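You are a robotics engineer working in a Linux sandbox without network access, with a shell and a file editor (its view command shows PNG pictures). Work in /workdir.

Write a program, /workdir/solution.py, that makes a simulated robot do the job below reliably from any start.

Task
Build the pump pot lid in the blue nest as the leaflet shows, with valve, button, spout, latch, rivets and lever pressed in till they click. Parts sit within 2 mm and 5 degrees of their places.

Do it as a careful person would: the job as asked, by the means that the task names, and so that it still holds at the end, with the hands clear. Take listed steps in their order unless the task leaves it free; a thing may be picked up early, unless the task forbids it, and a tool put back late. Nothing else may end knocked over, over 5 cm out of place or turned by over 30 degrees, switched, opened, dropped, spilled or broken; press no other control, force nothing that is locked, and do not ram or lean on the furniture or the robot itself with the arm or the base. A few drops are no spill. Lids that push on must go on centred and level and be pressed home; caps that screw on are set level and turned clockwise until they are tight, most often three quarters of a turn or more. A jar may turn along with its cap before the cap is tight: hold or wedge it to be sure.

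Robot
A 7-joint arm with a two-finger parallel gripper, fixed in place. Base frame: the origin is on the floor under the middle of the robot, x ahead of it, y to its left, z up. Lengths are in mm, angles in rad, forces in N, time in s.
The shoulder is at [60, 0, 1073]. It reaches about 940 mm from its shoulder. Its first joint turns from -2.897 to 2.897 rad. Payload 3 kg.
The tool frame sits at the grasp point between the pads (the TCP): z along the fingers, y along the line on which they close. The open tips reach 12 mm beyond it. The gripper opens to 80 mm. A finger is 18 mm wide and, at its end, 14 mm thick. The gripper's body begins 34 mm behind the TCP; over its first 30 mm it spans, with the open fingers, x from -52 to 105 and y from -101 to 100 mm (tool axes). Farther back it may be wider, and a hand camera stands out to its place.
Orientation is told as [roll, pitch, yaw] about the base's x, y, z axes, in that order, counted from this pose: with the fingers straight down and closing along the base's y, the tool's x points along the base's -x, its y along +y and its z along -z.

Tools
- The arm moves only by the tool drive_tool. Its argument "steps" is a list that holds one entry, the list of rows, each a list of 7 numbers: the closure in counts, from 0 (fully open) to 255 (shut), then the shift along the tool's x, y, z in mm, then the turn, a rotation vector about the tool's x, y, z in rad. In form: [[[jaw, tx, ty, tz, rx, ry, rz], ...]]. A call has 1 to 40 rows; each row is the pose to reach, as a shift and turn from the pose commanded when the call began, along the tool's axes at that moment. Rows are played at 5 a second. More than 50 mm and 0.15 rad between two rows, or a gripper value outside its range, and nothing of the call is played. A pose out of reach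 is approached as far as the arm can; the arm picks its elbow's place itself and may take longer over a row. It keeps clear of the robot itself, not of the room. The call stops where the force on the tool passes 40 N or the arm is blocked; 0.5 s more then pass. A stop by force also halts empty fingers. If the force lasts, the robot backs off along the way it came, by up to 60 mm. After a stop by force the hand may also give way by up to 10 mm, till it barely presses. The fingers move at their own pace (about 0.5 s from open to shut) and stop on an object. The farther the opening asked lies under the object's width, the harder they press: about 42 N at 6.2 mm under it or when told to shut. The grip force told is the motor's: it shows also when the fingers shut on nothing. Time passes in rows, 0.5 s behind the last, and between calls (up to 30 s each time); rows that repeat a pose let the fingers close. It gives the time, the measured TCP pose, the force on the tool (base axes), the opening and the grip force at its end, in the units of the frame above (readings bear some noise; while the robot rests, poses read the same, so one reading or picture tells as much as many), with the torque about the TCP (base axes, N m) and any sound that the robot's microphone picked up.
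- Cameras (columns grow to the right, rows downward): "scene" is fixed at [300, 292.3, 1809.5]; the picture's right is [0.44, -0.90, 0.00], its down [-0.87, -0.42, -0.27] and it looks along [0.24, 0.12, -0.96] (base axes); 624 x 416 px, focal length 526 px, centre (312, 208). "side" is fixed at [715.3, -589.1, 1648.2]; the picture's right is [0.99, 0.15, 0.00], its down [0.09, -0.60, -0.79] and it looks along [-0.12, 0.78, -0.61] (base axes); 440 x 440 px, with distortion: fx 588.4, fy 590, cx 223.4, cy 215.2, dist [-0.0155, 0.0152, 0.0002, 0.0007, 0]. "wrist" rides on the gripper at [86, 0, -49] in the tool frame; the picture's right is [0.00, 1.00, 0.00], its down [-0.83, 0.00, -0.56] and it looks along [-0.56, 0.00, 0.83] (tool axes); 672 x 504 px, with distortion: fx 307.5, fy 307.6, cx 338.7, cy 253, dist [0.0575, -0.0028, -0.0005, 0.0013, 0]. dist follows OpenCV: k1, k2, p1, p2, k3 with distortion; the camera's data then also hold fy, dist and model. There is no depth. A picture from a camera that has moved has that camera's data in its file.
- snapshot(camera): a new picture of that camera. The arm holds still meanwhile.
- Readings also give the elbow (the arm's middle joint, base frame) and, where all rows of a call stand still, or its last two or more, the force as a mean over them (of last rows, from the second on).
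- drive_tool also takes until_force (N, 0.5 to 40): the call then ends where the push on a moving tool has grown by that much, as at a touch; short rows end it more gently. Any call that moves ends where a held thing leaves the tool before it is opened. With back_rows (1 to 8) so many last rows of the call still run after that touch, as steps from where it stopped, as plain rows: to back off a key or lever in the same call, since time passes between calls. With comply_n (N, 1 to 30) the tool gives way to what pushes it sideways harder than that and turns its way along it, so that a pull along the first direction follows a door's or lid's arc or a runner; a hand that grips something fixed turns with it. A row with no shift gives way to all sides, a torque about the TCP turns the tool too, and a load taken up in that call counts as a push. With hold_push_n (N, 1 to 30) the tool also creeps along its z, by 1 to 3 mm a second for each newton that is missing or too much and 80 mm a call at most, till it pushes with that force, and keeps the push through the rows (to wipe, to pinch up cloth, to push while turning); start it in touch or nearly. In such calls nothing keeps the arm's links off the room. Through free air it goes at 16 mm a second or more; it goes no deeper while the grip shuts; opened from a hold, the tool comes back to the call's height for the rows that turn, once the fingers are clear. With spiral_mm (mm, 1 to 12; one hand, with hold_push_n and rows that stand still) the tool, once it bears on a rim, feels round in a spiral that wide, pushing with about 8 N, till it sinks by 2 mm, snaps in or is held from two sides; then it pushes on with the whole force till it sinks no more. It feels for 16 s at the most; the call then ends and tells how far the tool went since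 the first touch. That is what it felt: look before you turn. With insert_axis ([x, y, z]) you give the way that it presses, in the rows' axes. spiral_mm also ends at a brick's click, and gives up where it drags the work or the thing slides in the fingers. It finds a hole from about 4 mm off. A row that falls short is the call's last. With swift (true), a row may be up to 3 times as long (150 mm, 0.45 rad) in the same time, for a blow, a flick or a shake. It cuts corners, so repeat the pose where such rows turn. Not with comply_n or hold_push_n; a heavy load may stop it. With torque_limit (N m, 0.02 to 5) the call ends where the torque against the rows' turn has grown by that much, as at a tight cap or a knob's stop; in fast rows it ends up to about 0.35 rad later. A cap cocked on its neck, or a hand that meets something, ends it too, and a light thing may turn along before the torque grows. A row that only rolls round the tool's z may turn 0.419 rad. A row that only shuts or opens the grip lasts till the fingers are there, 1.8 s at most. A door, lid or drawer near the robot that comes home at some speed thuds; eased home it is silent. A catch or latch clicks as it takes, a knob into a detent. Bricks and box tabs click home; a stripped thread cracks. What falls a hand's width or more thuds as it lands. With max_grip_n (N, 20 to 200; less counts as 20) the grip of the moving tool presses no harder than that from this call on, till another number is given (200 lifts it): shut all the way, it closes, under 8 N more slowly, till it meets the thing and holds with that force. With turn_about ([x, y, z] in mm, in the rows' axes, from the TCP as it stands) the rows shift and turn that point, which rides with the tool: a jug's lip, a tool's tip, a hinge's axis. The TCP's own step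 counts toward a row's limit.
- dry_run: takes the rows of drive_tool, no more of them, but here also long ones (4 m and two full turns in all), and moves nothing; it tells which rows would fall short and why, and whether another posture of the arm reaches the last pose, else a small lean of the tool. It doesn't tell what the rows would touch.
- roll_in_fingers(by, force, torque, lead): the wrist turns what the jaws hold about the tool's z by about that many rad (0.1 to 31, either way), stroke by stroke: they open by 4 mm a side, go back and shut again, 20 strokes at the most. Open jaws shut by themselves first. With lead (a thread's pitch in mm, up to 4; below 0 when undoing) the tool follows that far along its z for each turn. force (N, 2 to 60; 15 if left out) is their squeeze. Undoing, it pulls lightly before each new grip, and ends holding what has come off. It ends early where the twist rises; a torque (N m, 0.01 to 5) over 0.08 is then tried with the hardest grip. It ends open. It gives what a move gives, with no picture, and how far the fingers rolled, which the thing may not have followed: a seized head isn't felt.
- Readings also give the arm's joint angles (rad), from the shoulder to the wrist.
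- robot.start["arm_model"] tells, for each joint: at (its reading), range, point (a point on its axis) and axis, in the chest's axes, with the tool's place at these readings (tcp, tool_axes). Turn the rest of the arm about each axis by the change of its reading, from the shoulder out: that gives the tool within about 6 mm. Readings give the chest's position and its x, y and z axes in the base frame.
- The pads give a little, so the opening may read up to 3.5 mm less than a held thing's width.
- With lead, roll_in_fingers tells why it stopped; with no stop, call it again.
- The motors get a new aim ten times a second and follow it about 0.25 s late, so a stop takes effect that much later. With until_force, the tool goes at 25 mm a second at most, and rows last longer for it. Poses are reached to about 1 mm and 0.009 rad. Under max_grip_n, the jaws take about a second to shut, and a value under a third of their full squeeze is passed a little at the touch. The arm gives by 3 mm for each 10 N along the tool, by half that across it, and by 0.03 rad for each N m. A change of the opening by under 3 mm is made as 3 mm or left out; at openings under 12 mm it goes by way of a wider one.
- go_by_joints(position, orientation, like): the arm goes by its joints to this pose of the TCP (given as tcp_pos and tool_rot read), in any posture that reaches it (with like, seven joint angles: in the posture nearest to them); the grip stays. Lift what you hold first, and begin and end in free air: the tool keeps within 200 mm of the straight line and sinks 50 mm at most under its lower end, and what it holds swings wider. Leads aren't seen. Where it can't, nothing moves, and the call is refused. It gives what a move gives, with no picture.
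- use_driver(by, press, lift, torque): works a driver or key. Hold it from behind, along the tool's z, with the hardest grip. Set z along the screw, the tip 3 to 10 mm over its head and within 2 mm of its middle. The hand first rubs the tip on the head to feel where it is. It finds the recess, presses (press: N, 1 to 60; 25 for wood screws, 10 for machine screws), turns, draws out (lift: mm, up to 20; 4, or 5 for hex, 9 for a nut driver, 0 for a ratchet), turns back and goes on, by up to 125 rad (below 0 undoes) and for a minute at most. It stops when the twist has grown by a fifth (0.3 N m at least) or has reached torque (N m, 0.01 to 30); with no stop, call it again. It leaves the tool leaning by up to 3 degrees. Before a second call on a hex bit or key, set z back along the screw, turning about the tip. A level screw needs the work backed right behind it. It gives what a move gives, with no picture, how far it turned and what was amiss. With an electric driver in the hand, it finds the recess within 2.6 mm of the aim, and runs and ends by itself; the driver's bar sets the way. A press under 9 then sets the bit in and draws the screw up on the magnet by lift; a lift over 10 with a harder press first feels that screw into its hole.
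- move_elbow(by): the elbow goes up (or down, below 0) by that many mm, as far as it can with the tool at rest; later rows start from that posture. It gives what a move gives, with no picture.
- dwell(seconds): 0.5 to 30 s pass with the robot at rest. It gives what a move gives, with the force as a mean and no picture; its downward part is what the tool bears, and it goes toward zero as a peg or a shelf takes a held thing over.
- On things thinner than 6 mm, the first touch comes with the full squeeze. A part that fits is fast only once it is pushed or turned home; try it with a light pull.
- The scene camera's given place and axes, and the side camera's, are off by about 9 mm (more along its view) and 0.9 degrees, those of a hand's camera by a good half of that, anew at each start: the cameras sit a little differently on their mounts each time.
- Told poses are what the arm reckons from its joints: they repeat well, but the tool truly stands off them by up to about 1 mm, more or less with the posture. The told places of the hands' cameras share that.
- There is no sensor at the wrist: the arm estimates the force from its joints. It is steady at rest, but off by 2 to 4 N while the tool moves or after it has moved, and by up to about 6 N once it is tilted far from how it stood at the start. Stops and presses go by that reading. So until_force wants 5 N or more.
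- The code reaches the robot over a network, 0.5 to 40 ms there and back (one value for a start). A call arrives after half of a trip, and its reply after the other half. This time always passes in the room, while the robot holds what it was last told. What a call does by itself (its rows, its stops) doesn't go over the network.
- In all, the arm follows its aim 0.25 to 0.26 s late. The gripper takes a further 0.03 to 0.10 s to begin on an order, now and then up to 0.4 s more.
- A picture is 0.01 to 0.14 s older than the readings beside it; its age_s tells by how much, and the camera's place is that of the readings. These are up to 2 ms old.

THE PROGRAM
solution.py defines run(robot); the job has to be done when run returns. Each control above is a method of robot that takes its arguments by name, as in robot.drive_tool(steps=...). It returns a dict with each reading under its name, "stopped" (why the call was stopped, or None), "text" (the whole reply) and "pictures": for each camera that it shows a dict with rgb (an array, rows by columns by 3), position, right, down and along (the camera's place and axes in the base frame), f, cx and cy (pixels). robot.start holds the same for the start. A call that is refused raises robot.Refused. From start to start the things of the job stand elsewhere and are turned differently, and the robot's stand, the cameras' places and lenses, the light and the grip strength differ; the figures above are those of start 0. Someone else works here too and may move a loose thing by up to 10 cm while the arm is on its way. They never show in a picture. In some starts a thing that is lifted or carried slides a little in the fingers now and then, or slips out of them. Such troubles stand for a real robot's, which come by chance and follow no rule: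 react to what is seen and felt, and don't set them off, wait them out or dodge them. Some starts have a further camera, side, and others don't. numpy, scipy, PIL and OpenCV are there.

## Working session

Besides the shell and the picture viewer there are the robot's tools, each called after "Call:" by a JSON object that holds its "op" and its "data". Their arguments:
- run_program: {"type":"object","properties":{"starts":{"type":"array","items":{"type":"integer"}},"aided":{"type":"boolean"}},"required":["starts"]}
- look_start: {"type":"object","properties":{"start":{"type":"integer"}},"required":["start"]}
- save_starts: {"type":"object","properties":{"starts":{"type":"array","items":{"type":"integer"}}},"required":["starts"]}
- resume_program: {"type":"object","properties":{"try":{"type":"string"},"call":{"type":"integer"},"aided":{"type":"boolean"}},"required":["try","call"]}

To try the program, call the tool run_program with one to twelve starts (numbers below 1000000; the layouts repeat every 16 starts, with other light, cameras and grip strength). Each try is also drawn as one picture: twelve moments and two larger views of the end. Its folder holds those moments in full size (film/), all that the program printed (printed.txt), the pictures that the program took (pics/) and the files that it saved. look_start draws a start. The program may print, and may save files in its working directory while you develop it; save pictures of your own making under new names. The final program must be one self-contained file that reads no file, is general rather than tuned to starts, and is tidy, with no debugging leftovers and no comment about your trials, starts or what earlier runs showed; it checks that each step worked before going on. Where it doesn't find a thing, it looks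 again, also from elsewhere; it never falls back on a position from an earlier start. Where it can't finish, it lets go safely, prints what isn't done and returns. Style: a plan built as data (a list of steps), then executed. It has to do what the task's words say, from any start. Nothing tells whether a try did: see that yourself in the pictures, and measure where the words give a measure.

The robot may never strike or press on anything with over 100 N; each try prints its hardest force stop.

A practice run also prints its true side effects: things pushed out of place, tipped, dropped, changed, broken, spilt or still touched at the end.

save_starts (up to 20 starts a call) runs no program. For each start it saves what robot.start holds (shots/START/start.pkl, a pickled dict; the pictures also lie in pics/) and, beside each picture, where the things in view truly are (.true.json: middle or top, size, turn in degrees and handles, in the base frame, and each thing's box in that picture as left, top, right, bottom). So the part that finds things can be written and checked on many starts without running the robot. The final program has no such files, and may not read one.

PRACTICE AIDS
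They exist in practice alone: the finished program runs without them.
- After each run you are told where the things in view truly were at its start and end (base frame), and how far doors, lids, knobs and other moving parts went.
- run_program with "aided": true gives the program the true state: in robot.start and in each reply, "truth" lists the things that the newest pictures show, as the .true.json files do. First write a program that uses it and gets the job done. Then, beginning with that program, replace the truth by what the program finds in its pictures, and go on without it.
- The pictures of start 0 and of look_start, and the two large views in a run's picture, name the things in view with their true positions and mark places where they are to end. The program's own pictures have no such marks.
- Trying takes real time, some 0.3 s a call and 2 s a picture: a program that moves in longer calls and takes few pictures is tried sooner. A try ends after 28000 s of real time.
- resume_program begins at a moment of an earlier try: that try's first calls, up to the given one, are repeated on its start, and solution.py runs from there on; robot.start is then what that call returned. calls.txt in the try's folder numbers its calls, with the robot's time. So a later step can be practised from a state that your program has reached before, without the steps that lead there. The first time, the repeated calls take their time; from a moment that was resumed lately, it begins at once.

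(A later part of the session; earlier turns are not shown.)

```bash
cd /workdir/dev; cat p40_parts.py p50_arm.py
```

```text
# ---------------------------------------------------------------------------
# The jig, the rack and the parts. Each part's z points up once it is built in,
# and its -y toward the spout.
# ---------------------------------------------------------------------------

PLATE_TOP, NEST_TOP, RACK_TOP = 8.0, 26.0, 30.2
RIVET_PLACES = [polar(42, math.radians(degrees))[:2] for degrees in (60, 180, 300)]
RACK_HOLES = [(-77, -22), (-37, -22), (3, -22)]


def circle_points(radius, z, count=12):
    return np.array([polar(radius, k * math.tau / count) + Z * z for k in range(count)])


def line_points(a, b, count=6):
    return np.linspace(np.array(a, float), np.array(b, float), count)


class Part:
    """A shape with its colours and the ways in which it rests on a flat top.

    rests are turns of the part; the first is the way in which it usually lies. slumps are ways in which it
    may also end after a fall, propped on its peg.
    peg is its length below its origin, of which proud stays out of the rack; holes are x, y and yaw there.
    """

    def __init__(self, name, shape, paint, rests=(np.eye(4),), slumps=(), round_=False, peg=0.0, proud=0.0, holes=()):
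        self.name, self.shape, self.paint, self.round, self.peg, self.proud = name, shape, paint, round_, peg, proud
        self.sockets = [level(x, y, RACK_TOP + proud, yaw) for x, y, yaw in holes]
        self.skin = shape.skin(3.0)
        self.middle = (self.skin.min(0) + self.skin.max(0)) / 2
        self.radius = float(np.linalg.norm(self.skin - self.middle, axis=1).max())
        top = self.skin[self.skin[:, 2] > self.skin[:, 2].max() - 0.3]
        self.crown = (top.min(0) + top.max(0)) / 2
        self.rests = [self.laid(rest) for rest in rests]
        self.slumps = [self.laid(slump) for slump in slumps]

    def laid(self, turned):
        """The part turned so, with its middle over the origin and its lowest point on the level of the origin."""
        middle = apply(turned, self.middle)
        return shift(-middle[0], -middle[1], -apply(turned, self.skin)[:, 2].min()) @ turned

    def crust(self):
        return self.shape.crust()

    def angle_between(self, a, b):
        if self.round:
            return math.acos(np.clip(a[:3, 2] @ b[:3, 2], -1, 1))
        return norm(rotvec(a @ inverse(b)))

    def resting_poses(self, place):
        """All the ways to rest with its middle over this place of a top."""
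        count = 36 if self.radius < 40 else 60
        return [level(*place, yaw) @ rest for rest in self.rests + self.slumps
                for yaw in ([0.0] if self.round and abs(rest[2, 2]) > 0.9 else np.arange(count) * math.tau / count)]


UPRIGHT, UPSIDE_DOWN = np.eye(4), turn(X * math.pi)
ON_FRONT, ON_BACK = turn(X * math.pi / 2), turn(X * -math.pi / 2)
ON_RIGHT, ON_LEFT = turn(Y * math.pi / 2), turn(Y * -math.pi / 2)


def make_jig():
    shape = Shape().box(-62, 62, -98, 58, 0, PLATE_TOP).frame(-61.7, 61.7, -97.8, 57.6, PLATE_TOP)
    shape.tube(46, PLATE_TOP, NEST_TOP - 0.7, bore=22.6).ring(46, NEST_TOP - 0.7).ring(46, PLATE_TOP + 0.05)
    shape.flank(46, 9, 25).ring(22.6, PLATE_TOP + 0.05)
    for x in (-17, 17):
        shape.tube(4.5, PLATE_TOP, 47, (x, -68)).flank(4.45, 12, 42, (x, -68), 10)
    plate = np.array([(x, y, PLATE_TOP) for x in (-54, -40, 40, 54) for y in (-80, -60, 44)])
    return Part("jig", shape, [("blue", circle_points(34, NEST_TOP)), ("pale", plate)])


def make_rack():
    shape = Shape().box(-99, 99, -42, 42, 0, RACK_TOP).box(-102, 102, -45, 45, 0, 4)
    shape.frame(-98.9, 98.9, -41.9, 41.9, RACK_TOP).frame(6.35, 27.65, 17, 23, RACK_TOP, 1)
    for at, radius in [(hole, 3.45) for hole in RACK_HOLES] + [((71, -12), 4.95), ((71, 4), 3.45)]:
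        shape.ring(radius, RACK_TOP, at, 1, 20)
    top = np.array([(x, y, RACK_TOP) for x in (-57, -15, 45, 88) for y in (-33, -5, 33)])
    return Part("rack", shape, [("grey", top)])


def make_housing():
    shape = Shape().tube(51.7, 14, 58, bore=49.3).tube(51.7, 14, 18).tube(22, 0, 14).tube(11.7, 18, 28, bore=4.5)
    shape.ring(51.4, 58).ring(49.3, 58, sign=1).flank(51.8, 22, 55).ring(11.6, 28.05, sign=-1).ring(30.1, 23.7, count=40)
    for at in RIVET_PLACES:
        shape.tube(7, 18, 58, at, bore=4.2).ring(7, 58.05, at, -1, 24).ring(3.35, 57, at, 1, 14)
    shape.box(-12, 12, -91, -51, 22, 38).outline([(-12, -55), (-12, -90.9), (12, -90.9), (12, -55)], 38.05, count=16)
    shape.ring(4.8, 38.05, (0, -81), 1, 20).ring(3.35, 38.05, (0, -65), 1, 16)
    shape.line((-12, -91, 22), (-12, -55, 22), count=8).line((12, -91, 22), (12, -55, 22), count=8)
    shape.box(-12.8, 12.8, 51, 63.5, 22, 48).outline([(12.8, 53), (12.8, 63.5), (-12.8, 63.5), (-12.8, 53)], 48.05, count=10)
    shape.frame(-10.5, 10.5, 55.3, 61.6, 48.05, 1, 7)
    body = np.vstack([circle_points(46, 45), circle_points(25, 25, 8), line_points((0, -58, 30), (0, -86, 30), 8)])
    return Part("housing", shape, [("dark", body)])


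def make_cover():
    shape = Shape().tube(55, 0, 7.5, bore=52.3).tube(55, 7.5, 9.6, bore=26.2).tube(29.4, 9.6, 28.4, bore=26.2)
    shape.ring(55, 9.5).ring(55, 0.7).ring(29.4, 28.3).ring(26.2, 28.3).flank(29.4, 12, 27, count=8).ring(26.2, 8.7, sign=1)
    for at in RIVET_PLACES:
        shape.ring(3.3, 10.1, at, 1, 20)
    shape.frame(38.85, 45.15, -3.15, 3.15, 10.1, 1, 6)
    shape.outline([(0, -50.2), (5.6, -37), (-5.6, -37), (0, -50.2)], 10.1, -1, 12)
    arrow = np.array([(x, y, 10.1) for x, y in ((0, -39), (0, -41), (0, -43), (-1.5, -39.5), (1.5, -39.5))])
    return Part("cover", shape, [("blue", circle_points(49, 10, 14)), ("pale", arrow)])


def make_valve():
    shape = Shape().tube(9, 0, 11.2).tube(7.5, 11.2, 12.7).tube(4.5, -10, 0)
    shape.ring(9, 0.05).ring(9, 11.2).ring(7.5, 12.7).ring(2.1, 12.7, sign=1, count=10).flank(9, 0, 11).flank(4.5, -9, 0)
    shape.ring(3.7, -10)
    return Part("valve", shape, [("green", circle_points(5, 6, 8))], [ON_RIGHT, UPSIDE_DOWN], [turn(Y * 1.15)], True,
                peg=10, holes=[(-77.2, 18.2, 0)])


def make_spring():
    shape = Shape(see_through=True).tube(16.4, 1.4, 30.6, bore=14.2).tube(15.5, 0, 32, bore=15.1)
    shape.ring(16.5, 31, sign=-1).ring(14.1, 31, sign=1).ring(16.5, 1, sign=-1).ring(14.1, 1, sign=1)
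    return Part("spring", shape, [("wire", np.vstack([circle_points(15.3, 30.8, 24), circle_points(15.3, 1.2, 8)]))],
                [UPRIGHT, ON_RIGHT], round_=True)


def make_bellows():
    shape = Shape().tube(28, 0, 39.2).ring(28, 39).ring(28, 1.2).flank(28, 3, 37).ring(12.3, 39.6, sign=1)
    return Part("bellows", shape, [("pale", np.vstack([circle_points(21, 38), circle_points(24, 10, 8)]))],
                [UPRIGHT, ON_RIGHT], round_=True)


def make_button():
    shape = Shape().tube(25, 0, 18.6).tube(18, 18.6, 21.7).tube(11.5, -7, 0)
    shape.ring(25.1, 18.6).ring(25.1, 0.3).flank(25.1, 1, 18, count=8).ring(17.8, 21.8)
    shape.ring(11.5, -7).flank(11.5, -7, 0)
    return Part("button", shape, [("grey", circle_points(21.5, 19))], [UPRIGHT, ON_RIGHT, UPSIDE_DOWN], round_=True)


def make_spout():
    shape = Shape().box(-10.6, 10.6, 0, 23, 1, 11).box(-10, 10, 0, 23.6, 1, 11).box(-10, 10, 0, 23, 0.4, 11.6)
    shape.box(-2, 2, -8.6, 0, 1, 11).box(-2, 2, -8, 0, 0.4, 11.6)
    half = [(10, 23)] + [(2 + 8 * math.cos(angle), -8 * math.sin(angle)) for angle in np.linspace(0, math.pi / 2, 5)]
    rim = half + [(-x, y) for x, y in half[::-1]] + half[:1]
    for (a, b), z in itertools.product(zip(rim, rim[1:]), (1, 11)):
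        shape.rod(0.6, (*a, z), (*b, z), int(math.dist(a, b) / 2.5))
    for side in (-1, 1):
        shape.tube(8.6, 1, 11, (2 * side, 0)).tube(8, 0.4, 11.6, (2 * side, 0))
        shape.flank(8.6, 1, 11, (2 * side, 0), 4).flank(0.6, 1, 11, (10 * side, 23), 4)
    for radius, length, at in ((4.55, 24.8, (0, 0)), (3.05, 10.8, (0, 16))):
        shape.tube(radius, 1.5 - length, 0, at).tube(radius - 1.3, -length, 1.5 - length, at)
        shape.flank(radius, 1.5 - length, -1, at).ring(radius - 1.3, -length, at).ring(radius, 1.5 - length, at, count=12)
    pins = np.vstack([line_points((0, 0, -8), (0, 0, -22)), line_points((0, 16, -5), (0, 16, -9), 3)])
    return Part("spout", shape, [("pale", pins)], [ON_LEFT, ON_RIGHT, UPSIDE_DOWN, ON_BACK],
                [turn(Y * 1.33), turn(Y * -1.33), turn(X * -1.23)], peg=24.8, holes=[(71, -12, 0)])


def make_latch():
    shape = Shape().block(-9.8, 9.8, -2.5, 2.5, -26.8, 0).pillow(2.6, -12, 12, -2.5, 11.4, 0, 13.2)
    body = np.vstack([line_points((x, 0, -24), (x, 0, -3), 4) for x in (-6, 6)] + [line_points((-8, 4, 6), (8, 4, 6), 4)])
    return Part("latch", shape, [("red", body)], [ON_FRONT, turn(X * -1.27), ON_RIGHT, ON_LEFT, UPSIDE_DOWN],
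                peg=26.8, proud=10.3, holes=[(17, 20, 0), (17, 20, math.pi)])


def make_rivet():
    shape = Shape().tube(6.5, 0, 8.4).tube(4.9, 8.4, 10.1).tube(3, -12.5, 0).tube(1.6, -14.1, -12.5)
    shape.flank(6.5, 0, 8.4, count=8).ring(6.5, 0, count=24).ring(4.9, 10.1).ring(6.5, 8.4, count=12)
    shape.flank(3, -12.5, 0, count=10).ring(1.6, -14.1, count=10)
    body = np.vstack([line_points((0, 0, -11), (0, 0, -3), 4), circle_points(3, 5, 5)])
    return Part("rivet", shape, [("pale", body)], [ON_RIGHT, UPSIDE_DOWN], round_=True,
                peg=14.1, holes=[(*hole, 0) for hole in RACK_HOLES])


def make_lever():
    shape = Shape().tube(7.5, 0, 12.4).tube(6.1, 12.4, 13.9).ring(7.5, 0.05).ring(7.5, 12.4).ring(6.1, 13.9)
    shape.flank(7.5, 0, 12.4).block(-4, 4, -22.2, -6.5, 0.8, 10.2).block(-2.9, 2.9, -2.9, 2.9, -9, 0, 3)
    body = np.vstack([circle_points(4, 7, 6), line_points((0, -9, 6), (0, -19, 6), 4)])
    return Part("lever", shape, [("yellow", body)], [ON_RIGHT @ turn(Z * 0.16), ON_LEFT @ turn(Z * -0.16), UPSIDE_DOWN],
                peg=9, holes=[(-33.1, 24.2, k * math.pi / 2) for k in range(4)])


JIG, RACK = make_jig(), make_rack()
HOUSING, VALVE, SPRING, BELLOWS, BUTTON = make_housing(), make_valve(), make_spring(), make_bellows(), make_button()
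SPOUT, LATCH, COVER, RIVET, LEVER = make_spout(), make_latch(), make_cover(), make_rivet(), make_lever()


# ---------------------------------------------------------------------------
# The arm
# ---------------------------------------------------------------------------

FINGERS_DOWN = np.diag([-1.0, 1.0, -1.0, 1.0])
FULL_OPENING = 80.0
TIP = 12.0
GIVE = 0.4


LOG = []  #dbg
KNOWN = ("t", "tcp_pos", "tool_rot", "wrist_force", "wrist_torque", "gripper_width", "gripper_force", "joint angles", "elbow", "joints allow a turn about the tool's z of", "chest position", "chest axes", "mean force", "stops so far")  #dbg
class Trouble(Exception):
    """A step did not go as it should."""


def tool_pose(place, yaw, lean=0.0):
    """Fingers down at this yaw; a lean above 0 lifts the side of the camera."""
    return level(*place, yaw) @ turn(Y * lean) @ FINGERS_DOWN


@functools.cache
def finger_shape(opening):
    shape = Shape(blur=0.7)
    for half, inner, outer, z0, z1 in ((9, 0, 14, -6, TIP), (9.5, 7, 21, -14, -6), (10.5, 12, 27, -24, -14),
                                       (10.5, 2, 27, -38, -24)):
        for side in (-1, 1):
            shape.box(-half, half, *sorted((side * (opening / 2 + inner), side * (opening / 2 + outer))), z0, z1)
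    return shape


@functools.cache
def finger_points(opening):
    """Points on the fingers: close together at the tips, wider apart behind them."""
    shape = finger_shape(opening)
    return np.vstack(list(shape.skins(3.6))[:2] + list(shape.skins(7.0))[2:])


def make_hand_body():
    shape = Shape().box(-22, 22, -101, 101, -50, -35).box(-32, 32, -102, 102, -100, -50)
    shape.box(-52, -22, -24, 24, -85, -44).box(74, 97, -22, 22, -76, -44).box(32, 105, -22, 22, -90, -62)
    return shape.tube(46, -165, -100).box(30, 85, -75, 75, -160, -108).tube(62, -280, -165)


HAND_BODY = make_hand_body().skin(8.0)


Posture = collections.namedtuple("Posture", "margin joints wrist")


class Kinematics:
    """The arm's joints, to foresee whether a pose is in easy reach and where the wrist then is."""

    def __init__(self, start):
        model = start["arm_model"]
        chest = pose(np.array(start["chest axes"], float).T, start["chest position"])
        self.home = np.array(model["at"])
        self.low, self.high = np.array(model["range"]).T
        self.points = apply(chest, model["point"])
        self.axes = unit(np.array(model["axis"]) @ chest[:3, :3].T)
        self.tool = chest @ pose(Rotation.from_matrix(np.array(model["tool_axes"]).T).as_matrix(), model["tcp"])
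        self.shoulder = self.points[0]
        self.twists = np.zeros((len(self.home), 4, 4))
        self.twists[:, :3, :3] = np.cross(np.eye(3), self.axes[:, None])
        self.twists[:, :3, 3] = np.cross(self.points, self.axes)

    def forward(self, joints):
        """The tool's pose, and a point on each joint's axis and its direction."""
        angles = (joints - self.home)[:, None, None]
        links = np.eye(4) + np.sin(angles) * self.twists + (1 - np.cos(angles)) * (self.twists @ self.twists)
        chain = np.array(list(itertools.accumulate(links, np.matmul)))
        points, axes = (np.einsum("kij,kj->ki", chain[:, :3, :3], vectors) for vectors in (self.points, self.axes))
        return chain[-1] @ self.tool, points + chain[:, :3, 3], axes

    def split(self, tool):
        """The tool's swing away from straight down, and its yaw within the turn that the wrist allows."""
        swing = align(-Z, tool[:3, 2])
        yaw = bearing(-(swing[:3, :3].T @ tool[:3, 0]))
        middle = bearing(tool[:3, 3] - self.shoulder) + math.pi / 4
        return rotvec(swing), middle + wrap(yaw - middle)

    def solve(self, tool, joints):
        """The posture next to these joint angles that reaches the pose without a swing of the elbow.

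        Its margin (rad) tells how far it is from a joint's end or a dead point; wrist holds points inside the wrist.
        """
        joints, free = np.array(joints, float), [0, 1, 3, 4, 5, 6]
        for _ in range(25):
            reached, points, axes = self.forward(joints)
            error = np.r_[(tool[:3, 3] - reached[:3, 3]) / 300, cv2.Rodrigues(tool[:3, :3] @ reached[:3, :3].T)[0][:, 0]]
            slopes = np.c_[np.cross(axes, reached[:3, 3] - points) / 300, axes].T
            if norm(error) < 0.003:
                middle = (self.low + self.high) / 2
                joints = middle + wrap(joints - middle)
                elbow_bend, agility = joints[3] - 0.55, 3 * (np.linalg.svd(slopes, compute_uv=False)[-1] - 0.07)
                wrist = points[5] + np.array([75 * axes[5], -75 * axes[5], 100 * unit(points[3] - points[5])])
                return Posture(min(*(joints - self.low), *(self.high - joints), elbow_bend, agility), joints, wrist)
            step = np.linalg.solve(slopes[:, free].T @ slopes[:, free] + 0.002 * np.eye(6), slopes[:, free].T @ error)
            joints[free] += step * min(1.0, 0.5 / norm(step))
        return Posture(-np.inf, joints, tool[None, :3, 3])

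    def posture(self, tool):
        """The easiest posture for the pose with the elbow up; the wrist can be bent either way."""
        heading = bearing(tool[:3, 3] - self.shoulder)
        usual = self.solve(tool, [heading, 0.4, 0.0, 2.0, 0.0, 0.8, heading - self.split(tool)[1]])
        if not -1 < usual.margin < 0.3 or usual.joints[5] > 0.6:
            return usual
        flipped = self.solve(tool, usual.joints + (0, 0, 0, 0, math.pi, -2 * usual.joints[5], math.pi))
        return max(usual, flipped, key=lambda posture: posture.margin)


class Arm:
    """Moves the tool. at is where it is, aim where it was told to be; short moves are reckoned from the aim."""

    def __init__(self, robot):
        self.robot = robot
        self.model = Kinematics(robot.start)
        self.jaw = self.counts(robot.start["gripper_width"])
        self.bias = np.zeros(6)
        self.clicks, self.pops, self.emptied = 0, 0, False
        self._read(robot.start)
        self.aim = self.at

    @staticmethod
    def counts(opening):
        return float(np.clip(round(255 * (1 - opening / FULL_OPENING)), 0, 255))

    def _read(self, reply):
        self.told = pose(Rotation.from_euler("xyz", reply["tool_rot"]).as_matrix(), reply["tcp_pos"]) @ FINGERS_DOWN
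        self.force, self.joints = np.array(reply["wrist_force"], float), np.array(reply["joint angles"], float)
        self.opening = float(reply["gripper_width"])
        self.stopped = bool(reply["stopped"]) or "out of reach" in reply["text"]
        heard = " ".join(line for line in reply["text"].splitlines() if line.startswith("heard"))
        self.clicks += heard.count("snap") + heard.count("click")
        self.pops += heard.count("pop")
        self.emptied |= "left the tool" in reply["text"]
        self.reply = reply  #dbg
        LOG.append((reply["t"], np.round(self.at[:3, 3], 1), reply["wrist_force"], self.opening, np.round(reply["joint angles"], 2).tolist(), [l.replace("the force on the tool changed by as much as was asked; the commanded pose now lies on the row's line, as far along as the tool got", "touch").split("; the commanded")[0] for l in reply["text"].splitlines() if l.split(":")[0] not in KNOWN]))  #dbg

    @property
    def at(self):
        return nudge(self.told, self.bias)

    @property
    def yaw(self):
        return self.model.split(self.at)[1]

    def learn(self, tool):
        """Takes over the tool's pose from the hand's camera, which tells it more finely."""
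        self.bias, self.aim = difference(tool, self.told), tool

    def play(self, poses, **options):
        local = [inverse(self.aim) @ goal for goal in poses]
        rows = [[self.jaw, *map(float, step[:3, 3]), *map(float, rotvec(step))] for step in local]
        self._read(self.robot.drive_tool(steps=[rows], **options))
        far = norm(local[-1][:3, 3]) + 300 * norm(rotvec(local[-1])) > 70
        self.aim = self.at if far or self.stopped or "spiral_mm" in options else poses[-1]

    def between(self, a, b, step=45.0, angle=0.13):
        """Poses on the straight way from a to b, the wrist turning the way that its range allows."""
        (swing_a, yaw_a), (swing_b, yaw_b) = self.model.split(a), self.model.split(b)
        turned = math.hypot(yaw_b - yaw_a, norm(swing_b - swing_a)) * 1.1
        count = int(max(1, math.ceil(norm(b[:3, 3] - a[:3, 3]) / step), math.ceil(turned / angle)))
        return [shift(a[:3, 3] + share * (b[:3, 3] - a[:3, 3])) @ turn(swing_a + share * (swing_b - swing_a))
                @ tool_pose((0, 0, 0), yaw_a + share * (yaw_b - yaw_a)) for share in np.arange(1, count + 1) / count]

    def move(self, goal, step=45.0, opening=None, **options):
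        """Goes straight to the goal; True unless it was stopped or fell short."""
        if opening is not None:
            self.jaw = self.counts(opening)
        while True:
            poses = self.between(self.aim, goal, step)
            count = 40 if norm(rotvec(inverse(self.aim) @ poses[0])) < 0.06 else 20
            self.play(poses[:count], **options)
            if self.stopped or len(poses) <= count:
                return not self.stopped

    def rise(self, height, **options):
        return self.move(raised(self.aim, height), **options)

    def rest(self):
        self.play([self.aim])

    def sweep_between(self, a, b, like):
        """Joint angles, close together, from a to b in a posture like this one; none where the straight way will do."""
        first, last = self.model.solve(a, self.joints), self.model.solve(b, like)
        span = np.abs(last.joints - first.joints).max()
        if first.margin < -1 or last.margin < 0.03 or span < 0.3:
            return []
        return list(np.linspace(first.joints, last.joints, int(span / 0.02)))

    def sweep(self, way, goal):
        """Goes by the joints along this way to the goal, in pieces short enough to keep to it."""
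        pieces = max(1, math.ceil(np.abs(way[-1] - way[0])[:6].max() / 1.2))
        for joints in np.linspace(way[0], way[-1], pieces + 1)[1:]:
            tool = (goal if np.allclose(joints, way[-1]) else self.model.forward(joints)[0]) @ FINGERS_DOWN
            angles = Rotation.from_matrix(tool[:3, :3]).as_euler("xyz")
            self._read(self.robot.go_by_joints(position=tool[:3, 3].tolist(), orientation=angles.tolist(), like=joints.tolist()))
            self.aim = self.at
            if self.stopped:
                return False
        return True

    def press(self, forces):
        """Pushes straight down with each of the forces in turn until something clicks, then eases off."""
        clicks, start, idle = self.clicks, self.aim, self.force[2]
        for force in forces:
            if not self.rise(-np.clip(GIVE * (force + idle - self.force[2]), 1.0, 8.0), step=3.0):
                return
            (self.clicks > clicks or force == forces[-1]) and say("   pushing", start[2, 3] - self.aim[2, 3], start[2, 3] - self.at[2, 3], self.force, LOG[-1][-1])  #dbg
            if self.clicks > clicks:
                break
        self.move(raised(start, self.at[2, 3] - start[2, 3]))

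    def feel_in(self, radius):
        """Presses lightly downward and feels round for the hole."""
        self.play([self.aim] * 2, hold_push_n=8, spiral_mm=radius, insert_axis=[float(-k) for k in self.at[2, :3]])

    def set_jaws(self, opening, **options):
        self.jaw = self.counts(opening)
        self.play([self.aim], **options)
```

```bash
cd /workdir/dev; cat p60_bench.py
```

```text
# ---------------------------------------------------------------------------
# What is known of the bench, and finding things on it
# ---------------------------------------------------------------------------

WORK_AREA = ((-560, 560), (-280, 360))
CELL = 2.5
REACH = 900
NEST_ROOM = 160
LEAFLET_FOOT = 180
SEARCH_ORDER = (COVER, HOUSING, BELLOWS, BUTTON, LATCH, LEVER, VALVE, SPRING, SPOUT, RIVET)
SURE, LIKELY = 0.68, 0.4
BOLD = ("red", "yellow", "green")
SOME_TURNS = [pose(rotation) for rotation in Rotation.random(2500, 1).as_matrix()]


class Thing:
    """A part at a place, with the pictures that show it there."""

    def __init__(self, part, where, views=(), score=1.0):
        self.part, self.pose, self.views, self.score = part, where, list(views), score

    @property
    def middle(self):
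        return apply(self.pose, self.part.middle)

    @property
    def skin(self):
        return apply(self.pose, self.part.skin)

    def distance(self, points):
        return self.part.shape.distance(apply(inverse(self.pose), points))

    def gap_to(self, other):
        return float(other.distance(self.skin).min())


def disc(radius):
    return cv2.getStructuringElement(cv2.MORPH_ELLIPSE, (2 * int(radius / CELL) + 1,) * 2)


def peaks(image, apart, least, count):
    image, found = image.copy(), []
    while len(found) < count and image.max() > least:
        row, column = np.unravel_index(image.argmax(), image.shape)
        found.append((row, column))
        cv2.circle(image, (int(column), int(row)), int(apart), 0.0, -1)
    return found


class Bench:
    """The fixtures (jig and rack) and the parts, in the base frame."""

    def __init__(self, jig, shoulder):
        self.jig, self.rack = Thing(JIG, jig), None
        self.fixtures, self.parts = [self.jig], []
        self.shoulder = shoulder
        xs, ys = np.meshgrid(*(np.arange(low, high, CELL) for low, high in WORK_AREA))
        self.flat = np.stack([xs, ys, 0 * xs], -1)
        self.lay_grid()
        self.area = self.distance < REACH
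        self.room = np.zeros(xs.shape, np.float32)
        self.foreign = np.clip(1.5 * (ys - LEAFLET_FOOT), 55, 300).astype(np.float32)

    def lay_grid(self):
        self.top = self.jig.pose[2, 3]
        self.grid = apply(self.jig.pose, self.flat)
        self.distance = np.linalg.norm((self.grid - self.shoulder)[..., :2], axis=-1)

    @property
    def things(self):
        return self.fixtures + self.parts

    def solids(self, *but):
        return [(thing.part.shape, thing.pose) for thing in self.things if thing not in but]

    def height(self, points):
        """The height of the bench, the jig or the rack under each point."""
        tops = [thing.part.shape.height(apply(inverse(thing.pose), points)) for thing in self.fixtures]
        return np.max([np.where(top > 0, top + thing.pose[2, 3], self.top) for top, thing in zip(tops, self.fixtures)], 0)

    def cells(self, points):
        local = apply(inverse(self.jig.pose), points)
        return tuple(np.clip((local[..., axis] - WORK_AREA[axis][0]) / CELL, 0, size - 1).astype(int)
                     for axis, size in zip((1, 0), self.area.shape))

    def plan_of(self, views, colour, lift, others):
        """For each view, how much of this colour it shows over each cell, and how well it sees the cell."""
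        surface = self.grid + Z * np.asarray(lift)[..., None]
        shares, weights = [], []
        for view in views:
            pixels = view.project(surface)
            steepness = (unit(view.eye - surface)[..., 2]).astype(np.float32)
            shares.append(view.sample(pixels, colour_share(view.rgb, colour)))
            weights.append(view.sample(pixels, view.uncovered(others)) * view.within(pixels, 2) * steepness ** 3)
        return np.array(shares), np.array(weights)

    def chart(self, views):
        """Notes where the bench is bare, and how high the things that are no part of the job may be."""
        shares, weights = self.plan_of(views, "bench", 0.0, self.solids())
        bare = cv2.medianBlur(((shares > 0.5) & (weights > 0.05)).any(0).astype(np.uint8), 5)
        unseen = (weights < 0.05).all(0)
        for thing in self.things:
            spot = cv2.fillConvexPoly(0 * bare, cv2.convexHull(np.array(self.cells(thing.skin)[::-1], np.int32).T), 1)
            bare |= cv2.dilate(spot, disc(8)) | cv2.dilate(spot, disc(90)) & unseen
        _, labels = cv2.connectedComponents(cv2.morphologyEx(bare, cv2.MORPH_OPEN, disc(5)))
        row, column = self.cells(self.jig.middle)
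        bare = cv2.morphologyEx((labels == labels[row, column]).astype(np.uint8), cv2.MORPH_CLOSE, disc(5))
        depth = cv2.distanceTransform(1 - bare, cv2.DIST_L2, 5) * CELL
        wide = cv2.dilate(cv2.erode(bare, disc(25), borderValue=0), disc(25))
        beyond = cv2.distanceTransform((depth < 70).astype(np.uint8), cv2.DIST_L2, 5) * CELL < 80
        self.area = ~beyond & (cv2.fillConvexPoly(0 * bare, cv2.convexHull(cv2.findNonZero(wide)), 1) > 0) & (self.distance < REACH)
        self.room = cv2.distanceTransform(np.pad(bare, 1), cv2.DIST_L2, 5)[1:-1, 1:-1] * CELL
        over_bench = np.maximum.accumulate(cv2.dilate((self.room > 75).astype(np.uint8), disc(60)))
        self.foreign = np.where((bare == 0) & (over_bench > 0), np.minimum(15 + 1.6 * depth, 300), 0).astype(np.float32)

    def good_views(self, views, part, place, others, count):
        """The views that show this place best."""
        ring = place + np.vstack([circle_points(0.5 * part.radius, 0, 6), np.zeros(3)])
        merits = [view.open_to(ring, view.in_the_way(others, place, part.radius)).mean() ** 3 * unit(view.eye - place)[2] / norm(view.eye - place)
                  for view in views]
        return [views[k] for k in np.argsort(merits)[::-1][:count] if merits[k] > 1e-4]

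    def gap(self, part, where):
        """How far the part is off the nearest top; below 0 if it is sunk into one."""
        skin = apply(where, part.skin)
        if part.peg and where[2, 2] > 0.95:
            skin = skin[part.skin[:, 2] >= -part.proud]
        return float(np.min([skin[:, 2] - self.top, *(thing.distance(skin) for thing in self.fixtures)]))

    def settle(self, views, part, guess, others):
        """The guess fitted to the views: resting flat if that suits them, else leaning."""
        def judged(where, factor):
            score = agreement(views, part, where, others) * factor * (1 - 0.5 * ramp(abs(self.gap(part, where)), 2.0, 5.0))
            if score > 0.3 and apply(where, part.skin)[:, 2].min() < self.top + 3 and self.gap(part, where) > -2:
                score *= ramp(bench_around(views, part, where, others), 0.0, 0.45)
            return Thing(part, where, views, score)

        flat = judged(fit(views, part, guess, (5, 5, 0.4, 0.01, 0.01, 0.2), others, (4, 3, 2)), 1.0)
        on_fixture = (self.height(apply(guess, part.skin)) > self.top + 5).any()
        doubtful = part.peg and flat.score < 0.78 and all(norm(view.eye - flat.middle) < 230 for view in views)
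        if len(views) < 2 or not (on_fixture or doubtful) or flat.score < 0.25:
            return flat
        leaning = judged(fit(views, part, guess, (5, 5, 5, 0.3, 0.3, 0.3), others, (6, 4, 3, 2, 2)), 0.94)
        return max(flat, leaning, key=lambda thing: thing.score)

    def polish(self, thing):
        """Fits the thing anew from all round its pose, as edges side by side can be mistaken for each other."""
        guesses = [shift(offset) @ thing.pose for offset in (0 * Z, *circle_points(1.6, 0, 4))]
        thing.pose, _ = best_fit(thing.views, thing.part, guesses, (2, 2, 0.15, 0.003, 0.003, 0.1), self.solids(thing))

    def poses_in_nest(self, part):
        """The ways in which the part could lean in the nest's bore."""
        poses = []
        for turned in (SOME_TURNS[::6] if part.round else SOME_TURNS):
            skin = apply(turned, part.skin[::3])
            low = skin[skin[:, 2] < skin[:, 2].min() + NEST_TOP - PLATE_TOP]
            (x, y), radius = cv2.minEnclosingCircle(low[:, :2].astype(np.float32))
            if radius < 25:
                poses.append(self.jig.pose @ shift(-x, -y, PLATE_TOP - skin[:, 2].min()) @ turned)
        return poses

    def examine(self, views, part, place, radius, others):
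        """The best way in which the part could lie, stand or lean near this place."""
        floor = np.r_[place[:2], self.height(place)]
        views = self.good_views(views, part, floor + Z * apply(part.rests[0], part.middle)[2], others, 3)
        rounds = [part.resting_poses(floor)]
        if norm((place - self.jig.pose[:3, 3])[:2]) < 20 and part.radius < 30 and floor[2] < self.top + NEST_TOP:
            rounds.append(self.poses_in_nest(part))
        sockets = [self.rack.pose @ socket for socket in part.sockets if self.rack]
        found = [self.settle(views, part, socket, others) for socket in sockets if norm((socket[:3, 3] - place)[:2]) < 25]
        for guesses in rounds if views else ():
            matches = match(views[0], part, guesses, radius, others, 3 + len(guesses) // 200)
            found += [self.settle(views, part, guess, others) for merit, guess in matches
                      if merit > max(0.1, 0.7 * matches[0][0])]
        return max(found, key=lambda thing: thing.score, default=None)

    def likely_places(self, views, part):
        """Places over the bare bench that show the part's colour; a bold colour counts on the fixtures too."""
        colour = part.paint[0][0]
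        bold = colour in BOLD
        others = self.solids(*self.fixtures) if bold else self.solids()
        lift = apply(part.rests[0], part.middle)[2] + (self.height(self.grid) - self.top if bold else 0.0)
        shares, weights = self.plan_of(views, colour, lift, others)
        amount = ((shares * weights).sum(0) / (weights.sum(0) + 0.05) * self.area).astype(np.float32)
        size = part.radius / CELL
        blobs = cv2.GaussianBlur(amount, (0, 0), 0.5 * size) - 0.8 * cv2.GaussianBlur(amount, (0, 0), 1.2 * size)
        return [self.grid[cell] for cell in peaks(blobs * self.area, 1.2 * size, 0.012, 12)]

    def fixture_places(self, views, part):
        """Places on the jig and the rack with edges that they don't have of their own."""
        relief = self.height(self.grid) - self.top
        surface = self.grid + Z * (relief + 4)[..., None]
        busy, seen = np.zeros((2, *self.area.shape), np.float32)
        for view in views:
            mask = view.uncovered(self.solids(*self.fixtures))
            for thing in self.fixtures:
                for pixel in view.project(apply(thing.pose, thing.part.shape.contour(
                        apply(inverse(thing.pose), view.eye))[:, :3])):
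                    cv2.circle(mask, (int(pixel[0]), int(pixel[1])), 4, 0.0, -1)
            pixels = view.project(surface)
            weight = view.sample(pixels, mask) * view.within(pixels) * unit(view.eye - surface)[..., 2] ** 4
            busy += weight * view.sample(pixels, edge_maps(view.tone).max(0))
            seen += weight
        near = cv2.dilate((relief > 5).astype(np.uint8), disc(4))
        busy = cv2.GaussianBlur(busy / (seen + 0.3) * near, (0, 0), 0.35 * part.radius / CELL)
        return [self.grid[cell] for cell in peaks(busy * near, part.radius / CELL, 0.02, 24)]

    def socket_places(self, _, part):
        return [apply(self.rack.pose, socket[:3, 3]) for socket in part.sockets if self.rack]

    def in_rack(self, thing):
        places = self.socket_places(None, thing.part)
        return tilt(thing.pose) < 0.15 and any(norm(place - thing.pose[:3, 3]) < 3.5 for place in places)

    def from_nest(self, thing):
        return norm((thing.middle - self.jig.pose[:3, 3])[:2])

    def overlaps(self, thing):
        return any((other.distance(thing.skin) < -1.5).mean() > 0.05 or norm(other.middle - thing.middle) < 8
                   for other in self.parts)

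    def is_gone(self, views, thing):
        """Whether the views have a good sight of the thing's place and don't show it there."""
        part, others = thing.part, self.solids(thing)
        views = [view for view in views if norm(view.eye - thing.middle) < 320
                 and len(view.visible(part.shape, thing.pose, view.in_the_way(others, thing.middle, part.radius))) > 30]
        return bool(views) and agreement(views, part, fit(views, part, thing.pose, (1, 1, 0.4, 0.01, 0.01, 0.03), others), others) < 0.25

    def find(self, views, part):
        """The likeliest sight of this part that no known thing accounts for, or None."""
        best = None
        pale = part.paint[0][0] not in BOLD and part.radius < 40
        for places_of in (self.likely_places, self.socket_places, self.fixture_places)[:3 if pale else 1]:
            for place in places_of(views, part):
                thing = self.examine(views, part, place, 0.5 * part.radius + 5, self.solids())
                if thing is not None and thing.score > (best.score if best else LIKELY) and not self.overlaps(thing):
                    best = thing
                    if best.score >= SURE:
                        return best
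        return best
```

```bash
cd /workdir/dev; cat p70_plan.py
```

```text
# ---------------------------------------------------------------------------
# Choosing how to hold a part and where to set it down
# ---------------------------------------------------------------------------

JAW_GAP = 3.2
HAND_ROOM = 125
TOPPLE = 0.364
EASY, HARD = 2.0, 5.0
PAD_SPOTS = np.array([(x, 0.0, z) for x in np.arange(-9, 9.1, 1.5) for z in np.arange(-4, 14.1, 1.0)])


def patch(a, b, c=None):
    """Points on the line from a to b, or on the rectangle that c adds to it."""
    points = line_points(a, b, 6 if c is not None else 12)
    return points if c is None else np.vstack([points + step for step in line_points(a, c, 5) - a])


def across(diameter, z0, z1, surcharge=0.0):
    return Y, diameter, patch((0, 0, z0), (0, 0, z1)), surcharge


def end_to_end(z0, z1, half):
    z = (z0 + z1) / 2
    return Z, z1 - z0, patch((-half, -half, z), (half, -half, z), (-half, half, z)), 0.8


def wall(degrees):
    out = polar(1, math.radians(degrees))
    return out, 3.0, patch(50.3 * out + 44 * Z, 50.3 * out + 57 * Z), 0.0


# For each part: the closing direction, the width, where the pads may bear (halfway between them), and a surcharge.
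GRIPS = {
    HOUSING: [wall(0), wall(120), wall(240)],
    VALVE: [across(18, 1, 11), across(9, -9.5, -4, 1.0), end_to_end(-10, 12.7, 2.5)],
    SPRING: [across(33, 16, 31)],
    BELLOWS: [across(56, 26, 39)],
    BUTTON: [across(50, 4, 18), end_to_end(-7, 21.7, 6)],
    COVER: [(polar(1, angle), 58.8, patch(14 * Z, 28 * Z), 0.0) for angle in np.arange(8) * math.pi / 8],
    RIVET: [across(13, 0.5, 8.2), across(6, -12.5, -8, 1.2), end_to_end(-14.1, 10.1, 1.5),
            *((unit(Y + skew * Z), 15.3, patch((0, 0, 3), (0, 0, 5.5)), HARD) for skew in (-1.2, -0.8, -0.45, 0.45, 0.8, 1.2))],
    LEVER: [(Y, 29.7, patch((0, -7.35, 1.5), (0, -7.35, 10)), 0.0), (X, 15, patch((0, 0, 1), (0, 0, 12)), 0.3),
            (Z, 9.4, patch((-3, -21, 5.5), (3, -21, 5.5), (-3, -12, 5.5)), 0.8), end_to_end(-9, 13.9, 2.5),
            *((way, 30, patch(1.5 * Z - 7.5 * way, 10 * Z - 7.5 * way), 0.4) for way in unit([(0.16, 1, 0), (-0.16, 1, 0)]))],
    LATCH: [(X, 24, patch((0, -0.5, 2.5), (0, 9, 2.5), (0, -0.5, 11)), 0.0),
            (Y, 13.7, patch((-8, 4.4, 2.5), (8, 4.4, 2.5), (-8, 4.4, 10.5)), 0.2),
            (X, 19.8, patch((0, -2, -24), (0, -2, -12), (0, 2, -24)), 0.8),
            (Z, 40, patch((-8, 0, -6.8), (8, 0, -6.8), (-8, 2.5, -6.8)), 0.9)],
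    SPOUT: [(X, 22, patch((0, -1, 1), (0, 16, 1), (0, -1, 11)), 0.0),
            (Y, 33, patch((-5, 7.5, 1), (5, 7.5, 1), (-5, 7.5, 11)), 0.1),
            *((Z, 12, patch((5.5 * side, 1, 6), (5.5 * side, 15, 6), (10.5 * side, 1, 6)), 0.7) for side in (-1, 1)),
            *((Z, 12, patch((5 * side, -4.5, 6), (7.5 * side, -3.5, 6), (4 * side, -7, 6)), 1.0) for side in (-1, 1))],
}


class Hold:
    """One direction of the fingers on a part, with the spots of the pads that may bear on it."""

    def __init__(self, closing, approach, width, bearing_points, surcharge):
        centre = bearing_points.mean(0)
        self.tool = pose(np.array([np.cross(closing, approach), closing, approach]).T, centre)
        self.width, self.opening = width, {3: 14.0, 6: 10.5}.get(width, width + 2 * JAW_GAP)
        on_pad = apply(inverse(self.tool), bearing_points)[None] + PAD_SPOTS[:, None]
        cover = (ramp(np.abs(on_pad[..., 0]), 9.0, 6.0) * ramp(np.abs(on_pad[..., 2] - 3.0), 8.8, 6.0)).mean(1)
        enough = cover > 0.01
        self.spots, cover = PAD_SPOTS[enough], cover[enough]
        self.costs = (surcharge + 2.0 * (1 - cover) ** 2 + 0.002 * ((self.spots - 3 * Z) ** 2).sum(1)
                      + (cover < 0.33) * (HARD - 3.0 * cover))
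        self.least = self.costs.min(initial=np.inf)


@functools.cache
def holds_of(part):
    holds = []
    for closing, *details in GRIPS[part]:
        first = X if closing[2] else -Z
        for angle in np.radians(np.arange(0, 360, 5)):
            holds += [Hold(side * closing, apply(turn(closing * angle), first), *details) for side in (-1, 1)]
    return holds


def alike(part, where):
    """The poses that look the same as this one; a round part that lies gets its y level."""
    if not part.round:
        return [where]
    if abs(where[2, 2]) > 0.8:
        return [where @ turn(Z * angle) for angle in np.arange(18) * math.tau / 18]
    return [where @ turn(Z * bearing(-where[2, :2]))]


class Terrain:
    """Heights of everything on the bench, at 1 mm, widened by margins for the fingers and for the hand."""

    def __init__(self, bench, things):
        self.to_map = shift(-WORK_AREA[0][0], -WORK_AREA[1][0]) @ inverse(bench.jig.pose)
        heights = cv2.resize(bench.foreign, None, fx=CELL, fy=CELL)
        for thing in things:
            x, y, z = apply(self.to_map @ thing.pose, thing.part.crust).T
            cells = tuple(np.clip(np.rint(along), 0, size - 1).astype(int) for along, size in zip((y, x), heights.shape))
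            np.maximum.at(heights, cells, z.astype(np.float32))
        self.tight, self.easy, self.wide = (cv2.dilate(heights, disc(margin * CELL)) for margin in (1, 3, 7))

    def clearance(self, heights, tool, points, spots=np.zeros((1, 3))):
        """How high the tool's points stay over the heights, with the tool set back by each of the spots."""
        frame = self.to_map @ tool
        x, y, z = (np.float32(along)[None] - np.float32(back)[:, None]
                   for along, back in zip(apply(frame, points).T, frame[:3, :3] @ spots.T))
        return (z - cv2.remap(heights, x, y, cv2.INTER_NEAREST, borderMode=cv2.BORDER_REPLICATE)).min(1).astype(float)

    def hand_clearance(self, tool, opening):
        return min(self.clearance(self.wide, tool, points)[0] for points in (HAND_BODY, finger_points(opening)))


@dataclasses.dataclass(eq=False)
class Berth:
    """A place for a part, on a fixture or on the bare bench; entry, slack and tips are as for a step of the plan."""
    pose: np.ndarray
    base: Thing = None
    entry: float = 0.0
    slack: float = 0.0
    tips: bool = False


@dataclasses.dataclass
class Move:
    cost: float
    hold: Hold
    tool: np.ndarray
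    source: np.ndarray
    berth: Berth
    target: np.ndarray
    short: float


class Planner:
    """Plans the next move of one thing."""

    def __init__(self, bench, arm, thing, to_come=(), without=()):
        self.bench, self.arm, self.thing, self.part = bench, arm, thing, thing.part
        self.others = [other for other in (*bench.things, *to_come) if other not in (thing, *without)]
        self.terrain = Terrain(bench, self.others)
        self.memory = {}

    def end_costs(self, hold, where, slack):
        """For each spot of the hold, what it costs to have the part in the fingers there, and how short it stays."""
        key = (hold, where.tobytes(), slack)
        if key not in self.memory:
            self.memory[key] = self._end_costs(hold, where @ hold.tool, slack)
        return self.memory[key]

    def _end_costs(self, hold, tool, slack):
        terrain, never = self.terrain, (np.full(len(hold.spots), np.inf), np.zeros(len(hold.spots)))
        fingers = np.vstack([finger_points(hold.opening), finger_points(hold.width)])
        tips = terrain.clearance(terrain.tight, tool, fingers, hold.spots)
        usual = hold.spots[np.argmin(hold.costs + 20 * (tips + slack < 0.0) + (tips + slack < 1.0))]
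        hand = (terrain.clearance(terrain.wide, tool, HAND_BODY, usual[None]) - (hold.spots - usual) @ tool[2, :3])
        short = np.clip(np.maximum(1.8 - tips, 8.0 - hand), 0.0, slack)
        tips, hand = tips + short, hand + short
        free = (tips >= 0.0) & (hand >= 4.0)
        if not free.any():
            return never
        tool = tool @ shift(-usual)
        margin, joints, wrist = self.arm.model.posture(tool)
        if margin < 0.1 or terrain.clearance(terrain.wide, np.eye(4), (wrist[:, None] + circle_points(45, -58)).reshape(-1, 3))[0] < 10:
            return never
        margin = min(margin, self.arm.model.solve(raised(tool, 120), joints).margin + 0.05)
        roomy = terrain.clearance(terrain.easy, tool, fingers, hold.spots) + short >= 0.5
        costs = (0.06 * short + 0.5 * ~roomy + 0.4 * ramp(tips, 1.8, 1.0) + 1.0 * (tips < 1.0) + 0.5 * ramp(hand, 12.0, 4.0)
                 + 1.5 * ramp(margin, 0.5, 0.1) ** 2 + 0.03 * abs(self.arm.model.split(tool)[1] - self.arm.yaw))
        return np.where(free & (margin >= 0.1), costs, np.inf), short

    def has_room(self, hold, spot, where):
        """Whether the open fingers can come down on the part, and shut on it, without meeting it elsewhere."""
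        tool = hold.tool @ shift(-hold.spots[spot])
        points = apply(inverse(tool), self.part.skin)
        if points[:, 2].min() < -30 or finger_shape(hold.width).distance(points).min() < -0.8:
            return False
        passing = (points - np.array([0, 5, 10, 16, 24])[:, None, None] * (where @ tool)[2, :3]).reshape(-1, 3)
        passing = passing[np.abs(passing[:, 1]) > hold.opening / 2 - 1.2]
        return (finger_shape(hold.opening).distance(passing) > 1.0).all()

    def move_between(self, source, berths, limit=HARD):
        """The best single move from the source pose to one of the berths that costs less than the limit, or None."""
        sources = [(None, where) for where in alike(self.part, source)]
        targets = [(berth, where) for berth in berths for where in alike(self.part, berth.pose)]
        options = []
        for hold in (hold for hold in holds_of(self.part) if hold.least < limit):
            ends = [[(berth, where) for berth, where in poses
                     if where[2, :3] @ hold.tool[:3, 2] < -0.42 and abs(where[2, :3] @ hold.tool[:3, 1]) < 0.55]
                    for poses in (sources, targets)]
            if all(ends):
                leans = [min(1 + where[2, :3] @ hold.tool[:3, 2] + 2 * (where[2, :3] @ hold.tool[:3, 1]) ** 2
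                             for _, where in end) for end in ends]
                options.append((3.0 * sum(leans), hold, *ends))
        best = None
        for lean_cost, hold, starts, stops in sorted(options, key=lambda option: option[0] + option[1].least):
            if lean_cost + hold.least > limit - 0.1:
                break
            taking = np.array([self.end_costs(hold, where, 0.0)[0] for _, where in starts])
            if (lean_cost + hold.costs + taking).min() >= limit:
                continue
            giving, short = np.array([self.end_costs(hold, where, berth.slack) for berth, where in stops]).swapaxes(0, 1)
            total = lean_cost + hold.costs + taking.min(0) + giving.min(0)
            for spot in np.argsort(total)[:np.count_nonzero(total < limit)]:
                if self.has_room(hold, spot, starts[0][1]):
                    limit, start, stop = total[spot], taking[:, spot].argmin(), giving[:, spot].argmin()
                    best = Move(limit, hold, hold.tool @ shift(-hold.spots[spot]), starts[start][1], *stops[stop],
                                short[stop, spot])
                    break
        return best

    def free_places(self, shunned):
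        """Bare places on the bench, away from the jig and from the shunned things, the handiest first."""
        bench = self.bench
        heights = cv2.resize(self.terrain.tight, bench.room.shape[::-1])
        room = np.minimum(bench.room, cv2.distanceTransform((heights < 2).astype(np.uint8), cv2.DIST_L2, 5) * CELL)
        from_nest = np.linalg.norm(bench.grid - bench.jig.pose[:3, 3], axis=-1)
        merit = (np.minimum(room - self.part.radius, 90) - 0.25 * np.abs(bench.distance - 560)
                 - 0.03 * np.linalg.norm(bench.grid - self.thing.middle, axis=-1) + 200)
        merit[(room < self.part.radius + 22) | (from_nest < NEST_ROOM + 10) | (bench.distance > 760)] = 0
        for other in shunned:
            merit[np.linalg.norm(bench.grid - other.middle, axis=-1) < self.part.radius + HAND_ROOM] = 0
        return [bench.grid[cell] for cell in peaks(merit, 70 / CELL, 0, 4)]

    def move_aside(self, goals=(), onward_limit=HARD, limit=HARD, shunned=()):
        """A move to a bare place from which one of the goals, if any are given, can be reached.

        A peg that is to lie on another side is let go a little before it does, as the hand can't lean that far.
        """
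        part, up = self.part, self.thing.pose[2, :3]
        best, least = None, np.inf
        rests = sorted(part.rests, key=lambda rest: -rest[2, :3] @ up)
        for place, rest in itertools.product(self.free_places(shunned), rests):
            laid, slack = rest, 1.5
            if rest is not rests[0] and part.peg:
                laid, slack = part.laid(rest @ align(unit(rest[2, :3] + TOPPLE * up), rest[2, :3])), 8.0
            for yaw in [0.0] if part.round and abs(rest[2, 2]) > 0.9 else np.arange(12) * math.tau / 12:
                move = self.move_between(self.thing.pose, [Berth(level(*place, yaw) @ laid, slack=slack)], min(limit, least))
                onward = move and goals and self.move_between(level(*place, yaw) @ rest, goals,
                                                              min(onward_limit, least - move.cost))
                if onward or move and not goals:
                    best, least = move, move.cost + (onward.cost if onward else 0.0)
            if best is not None:
                break
        return best

    def best_move(self, seats, sockets, limit):
        """Straight to a seat if that is easy; else by way of the rack or of a bare place. None if there is no way."""
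        where, goals = self.thing.pose, seats + sockets
        cramped = min(map(self.thing.gap_to, self.others)) < 40 or norm((where[:3, 3] - self.bench.shoulder)[:2]) > 770
        return (self.move_between(where, seats, EASY) or self.move_between(where, sockets) or self.move_between(where, seats)
                or self.move_aside(goals, HARD - 0.6, limit) or self.move_between(where, goals, HARD + 0.8)
                or self.move_aside(goals, HARD + 0.3, limit) or cramped and self.move_aside(limit=limit)
                or limit > HARD and (self.move_between(where, goals, limit) or self.move_aside(goals, limit - 1, limit)) or None)
```

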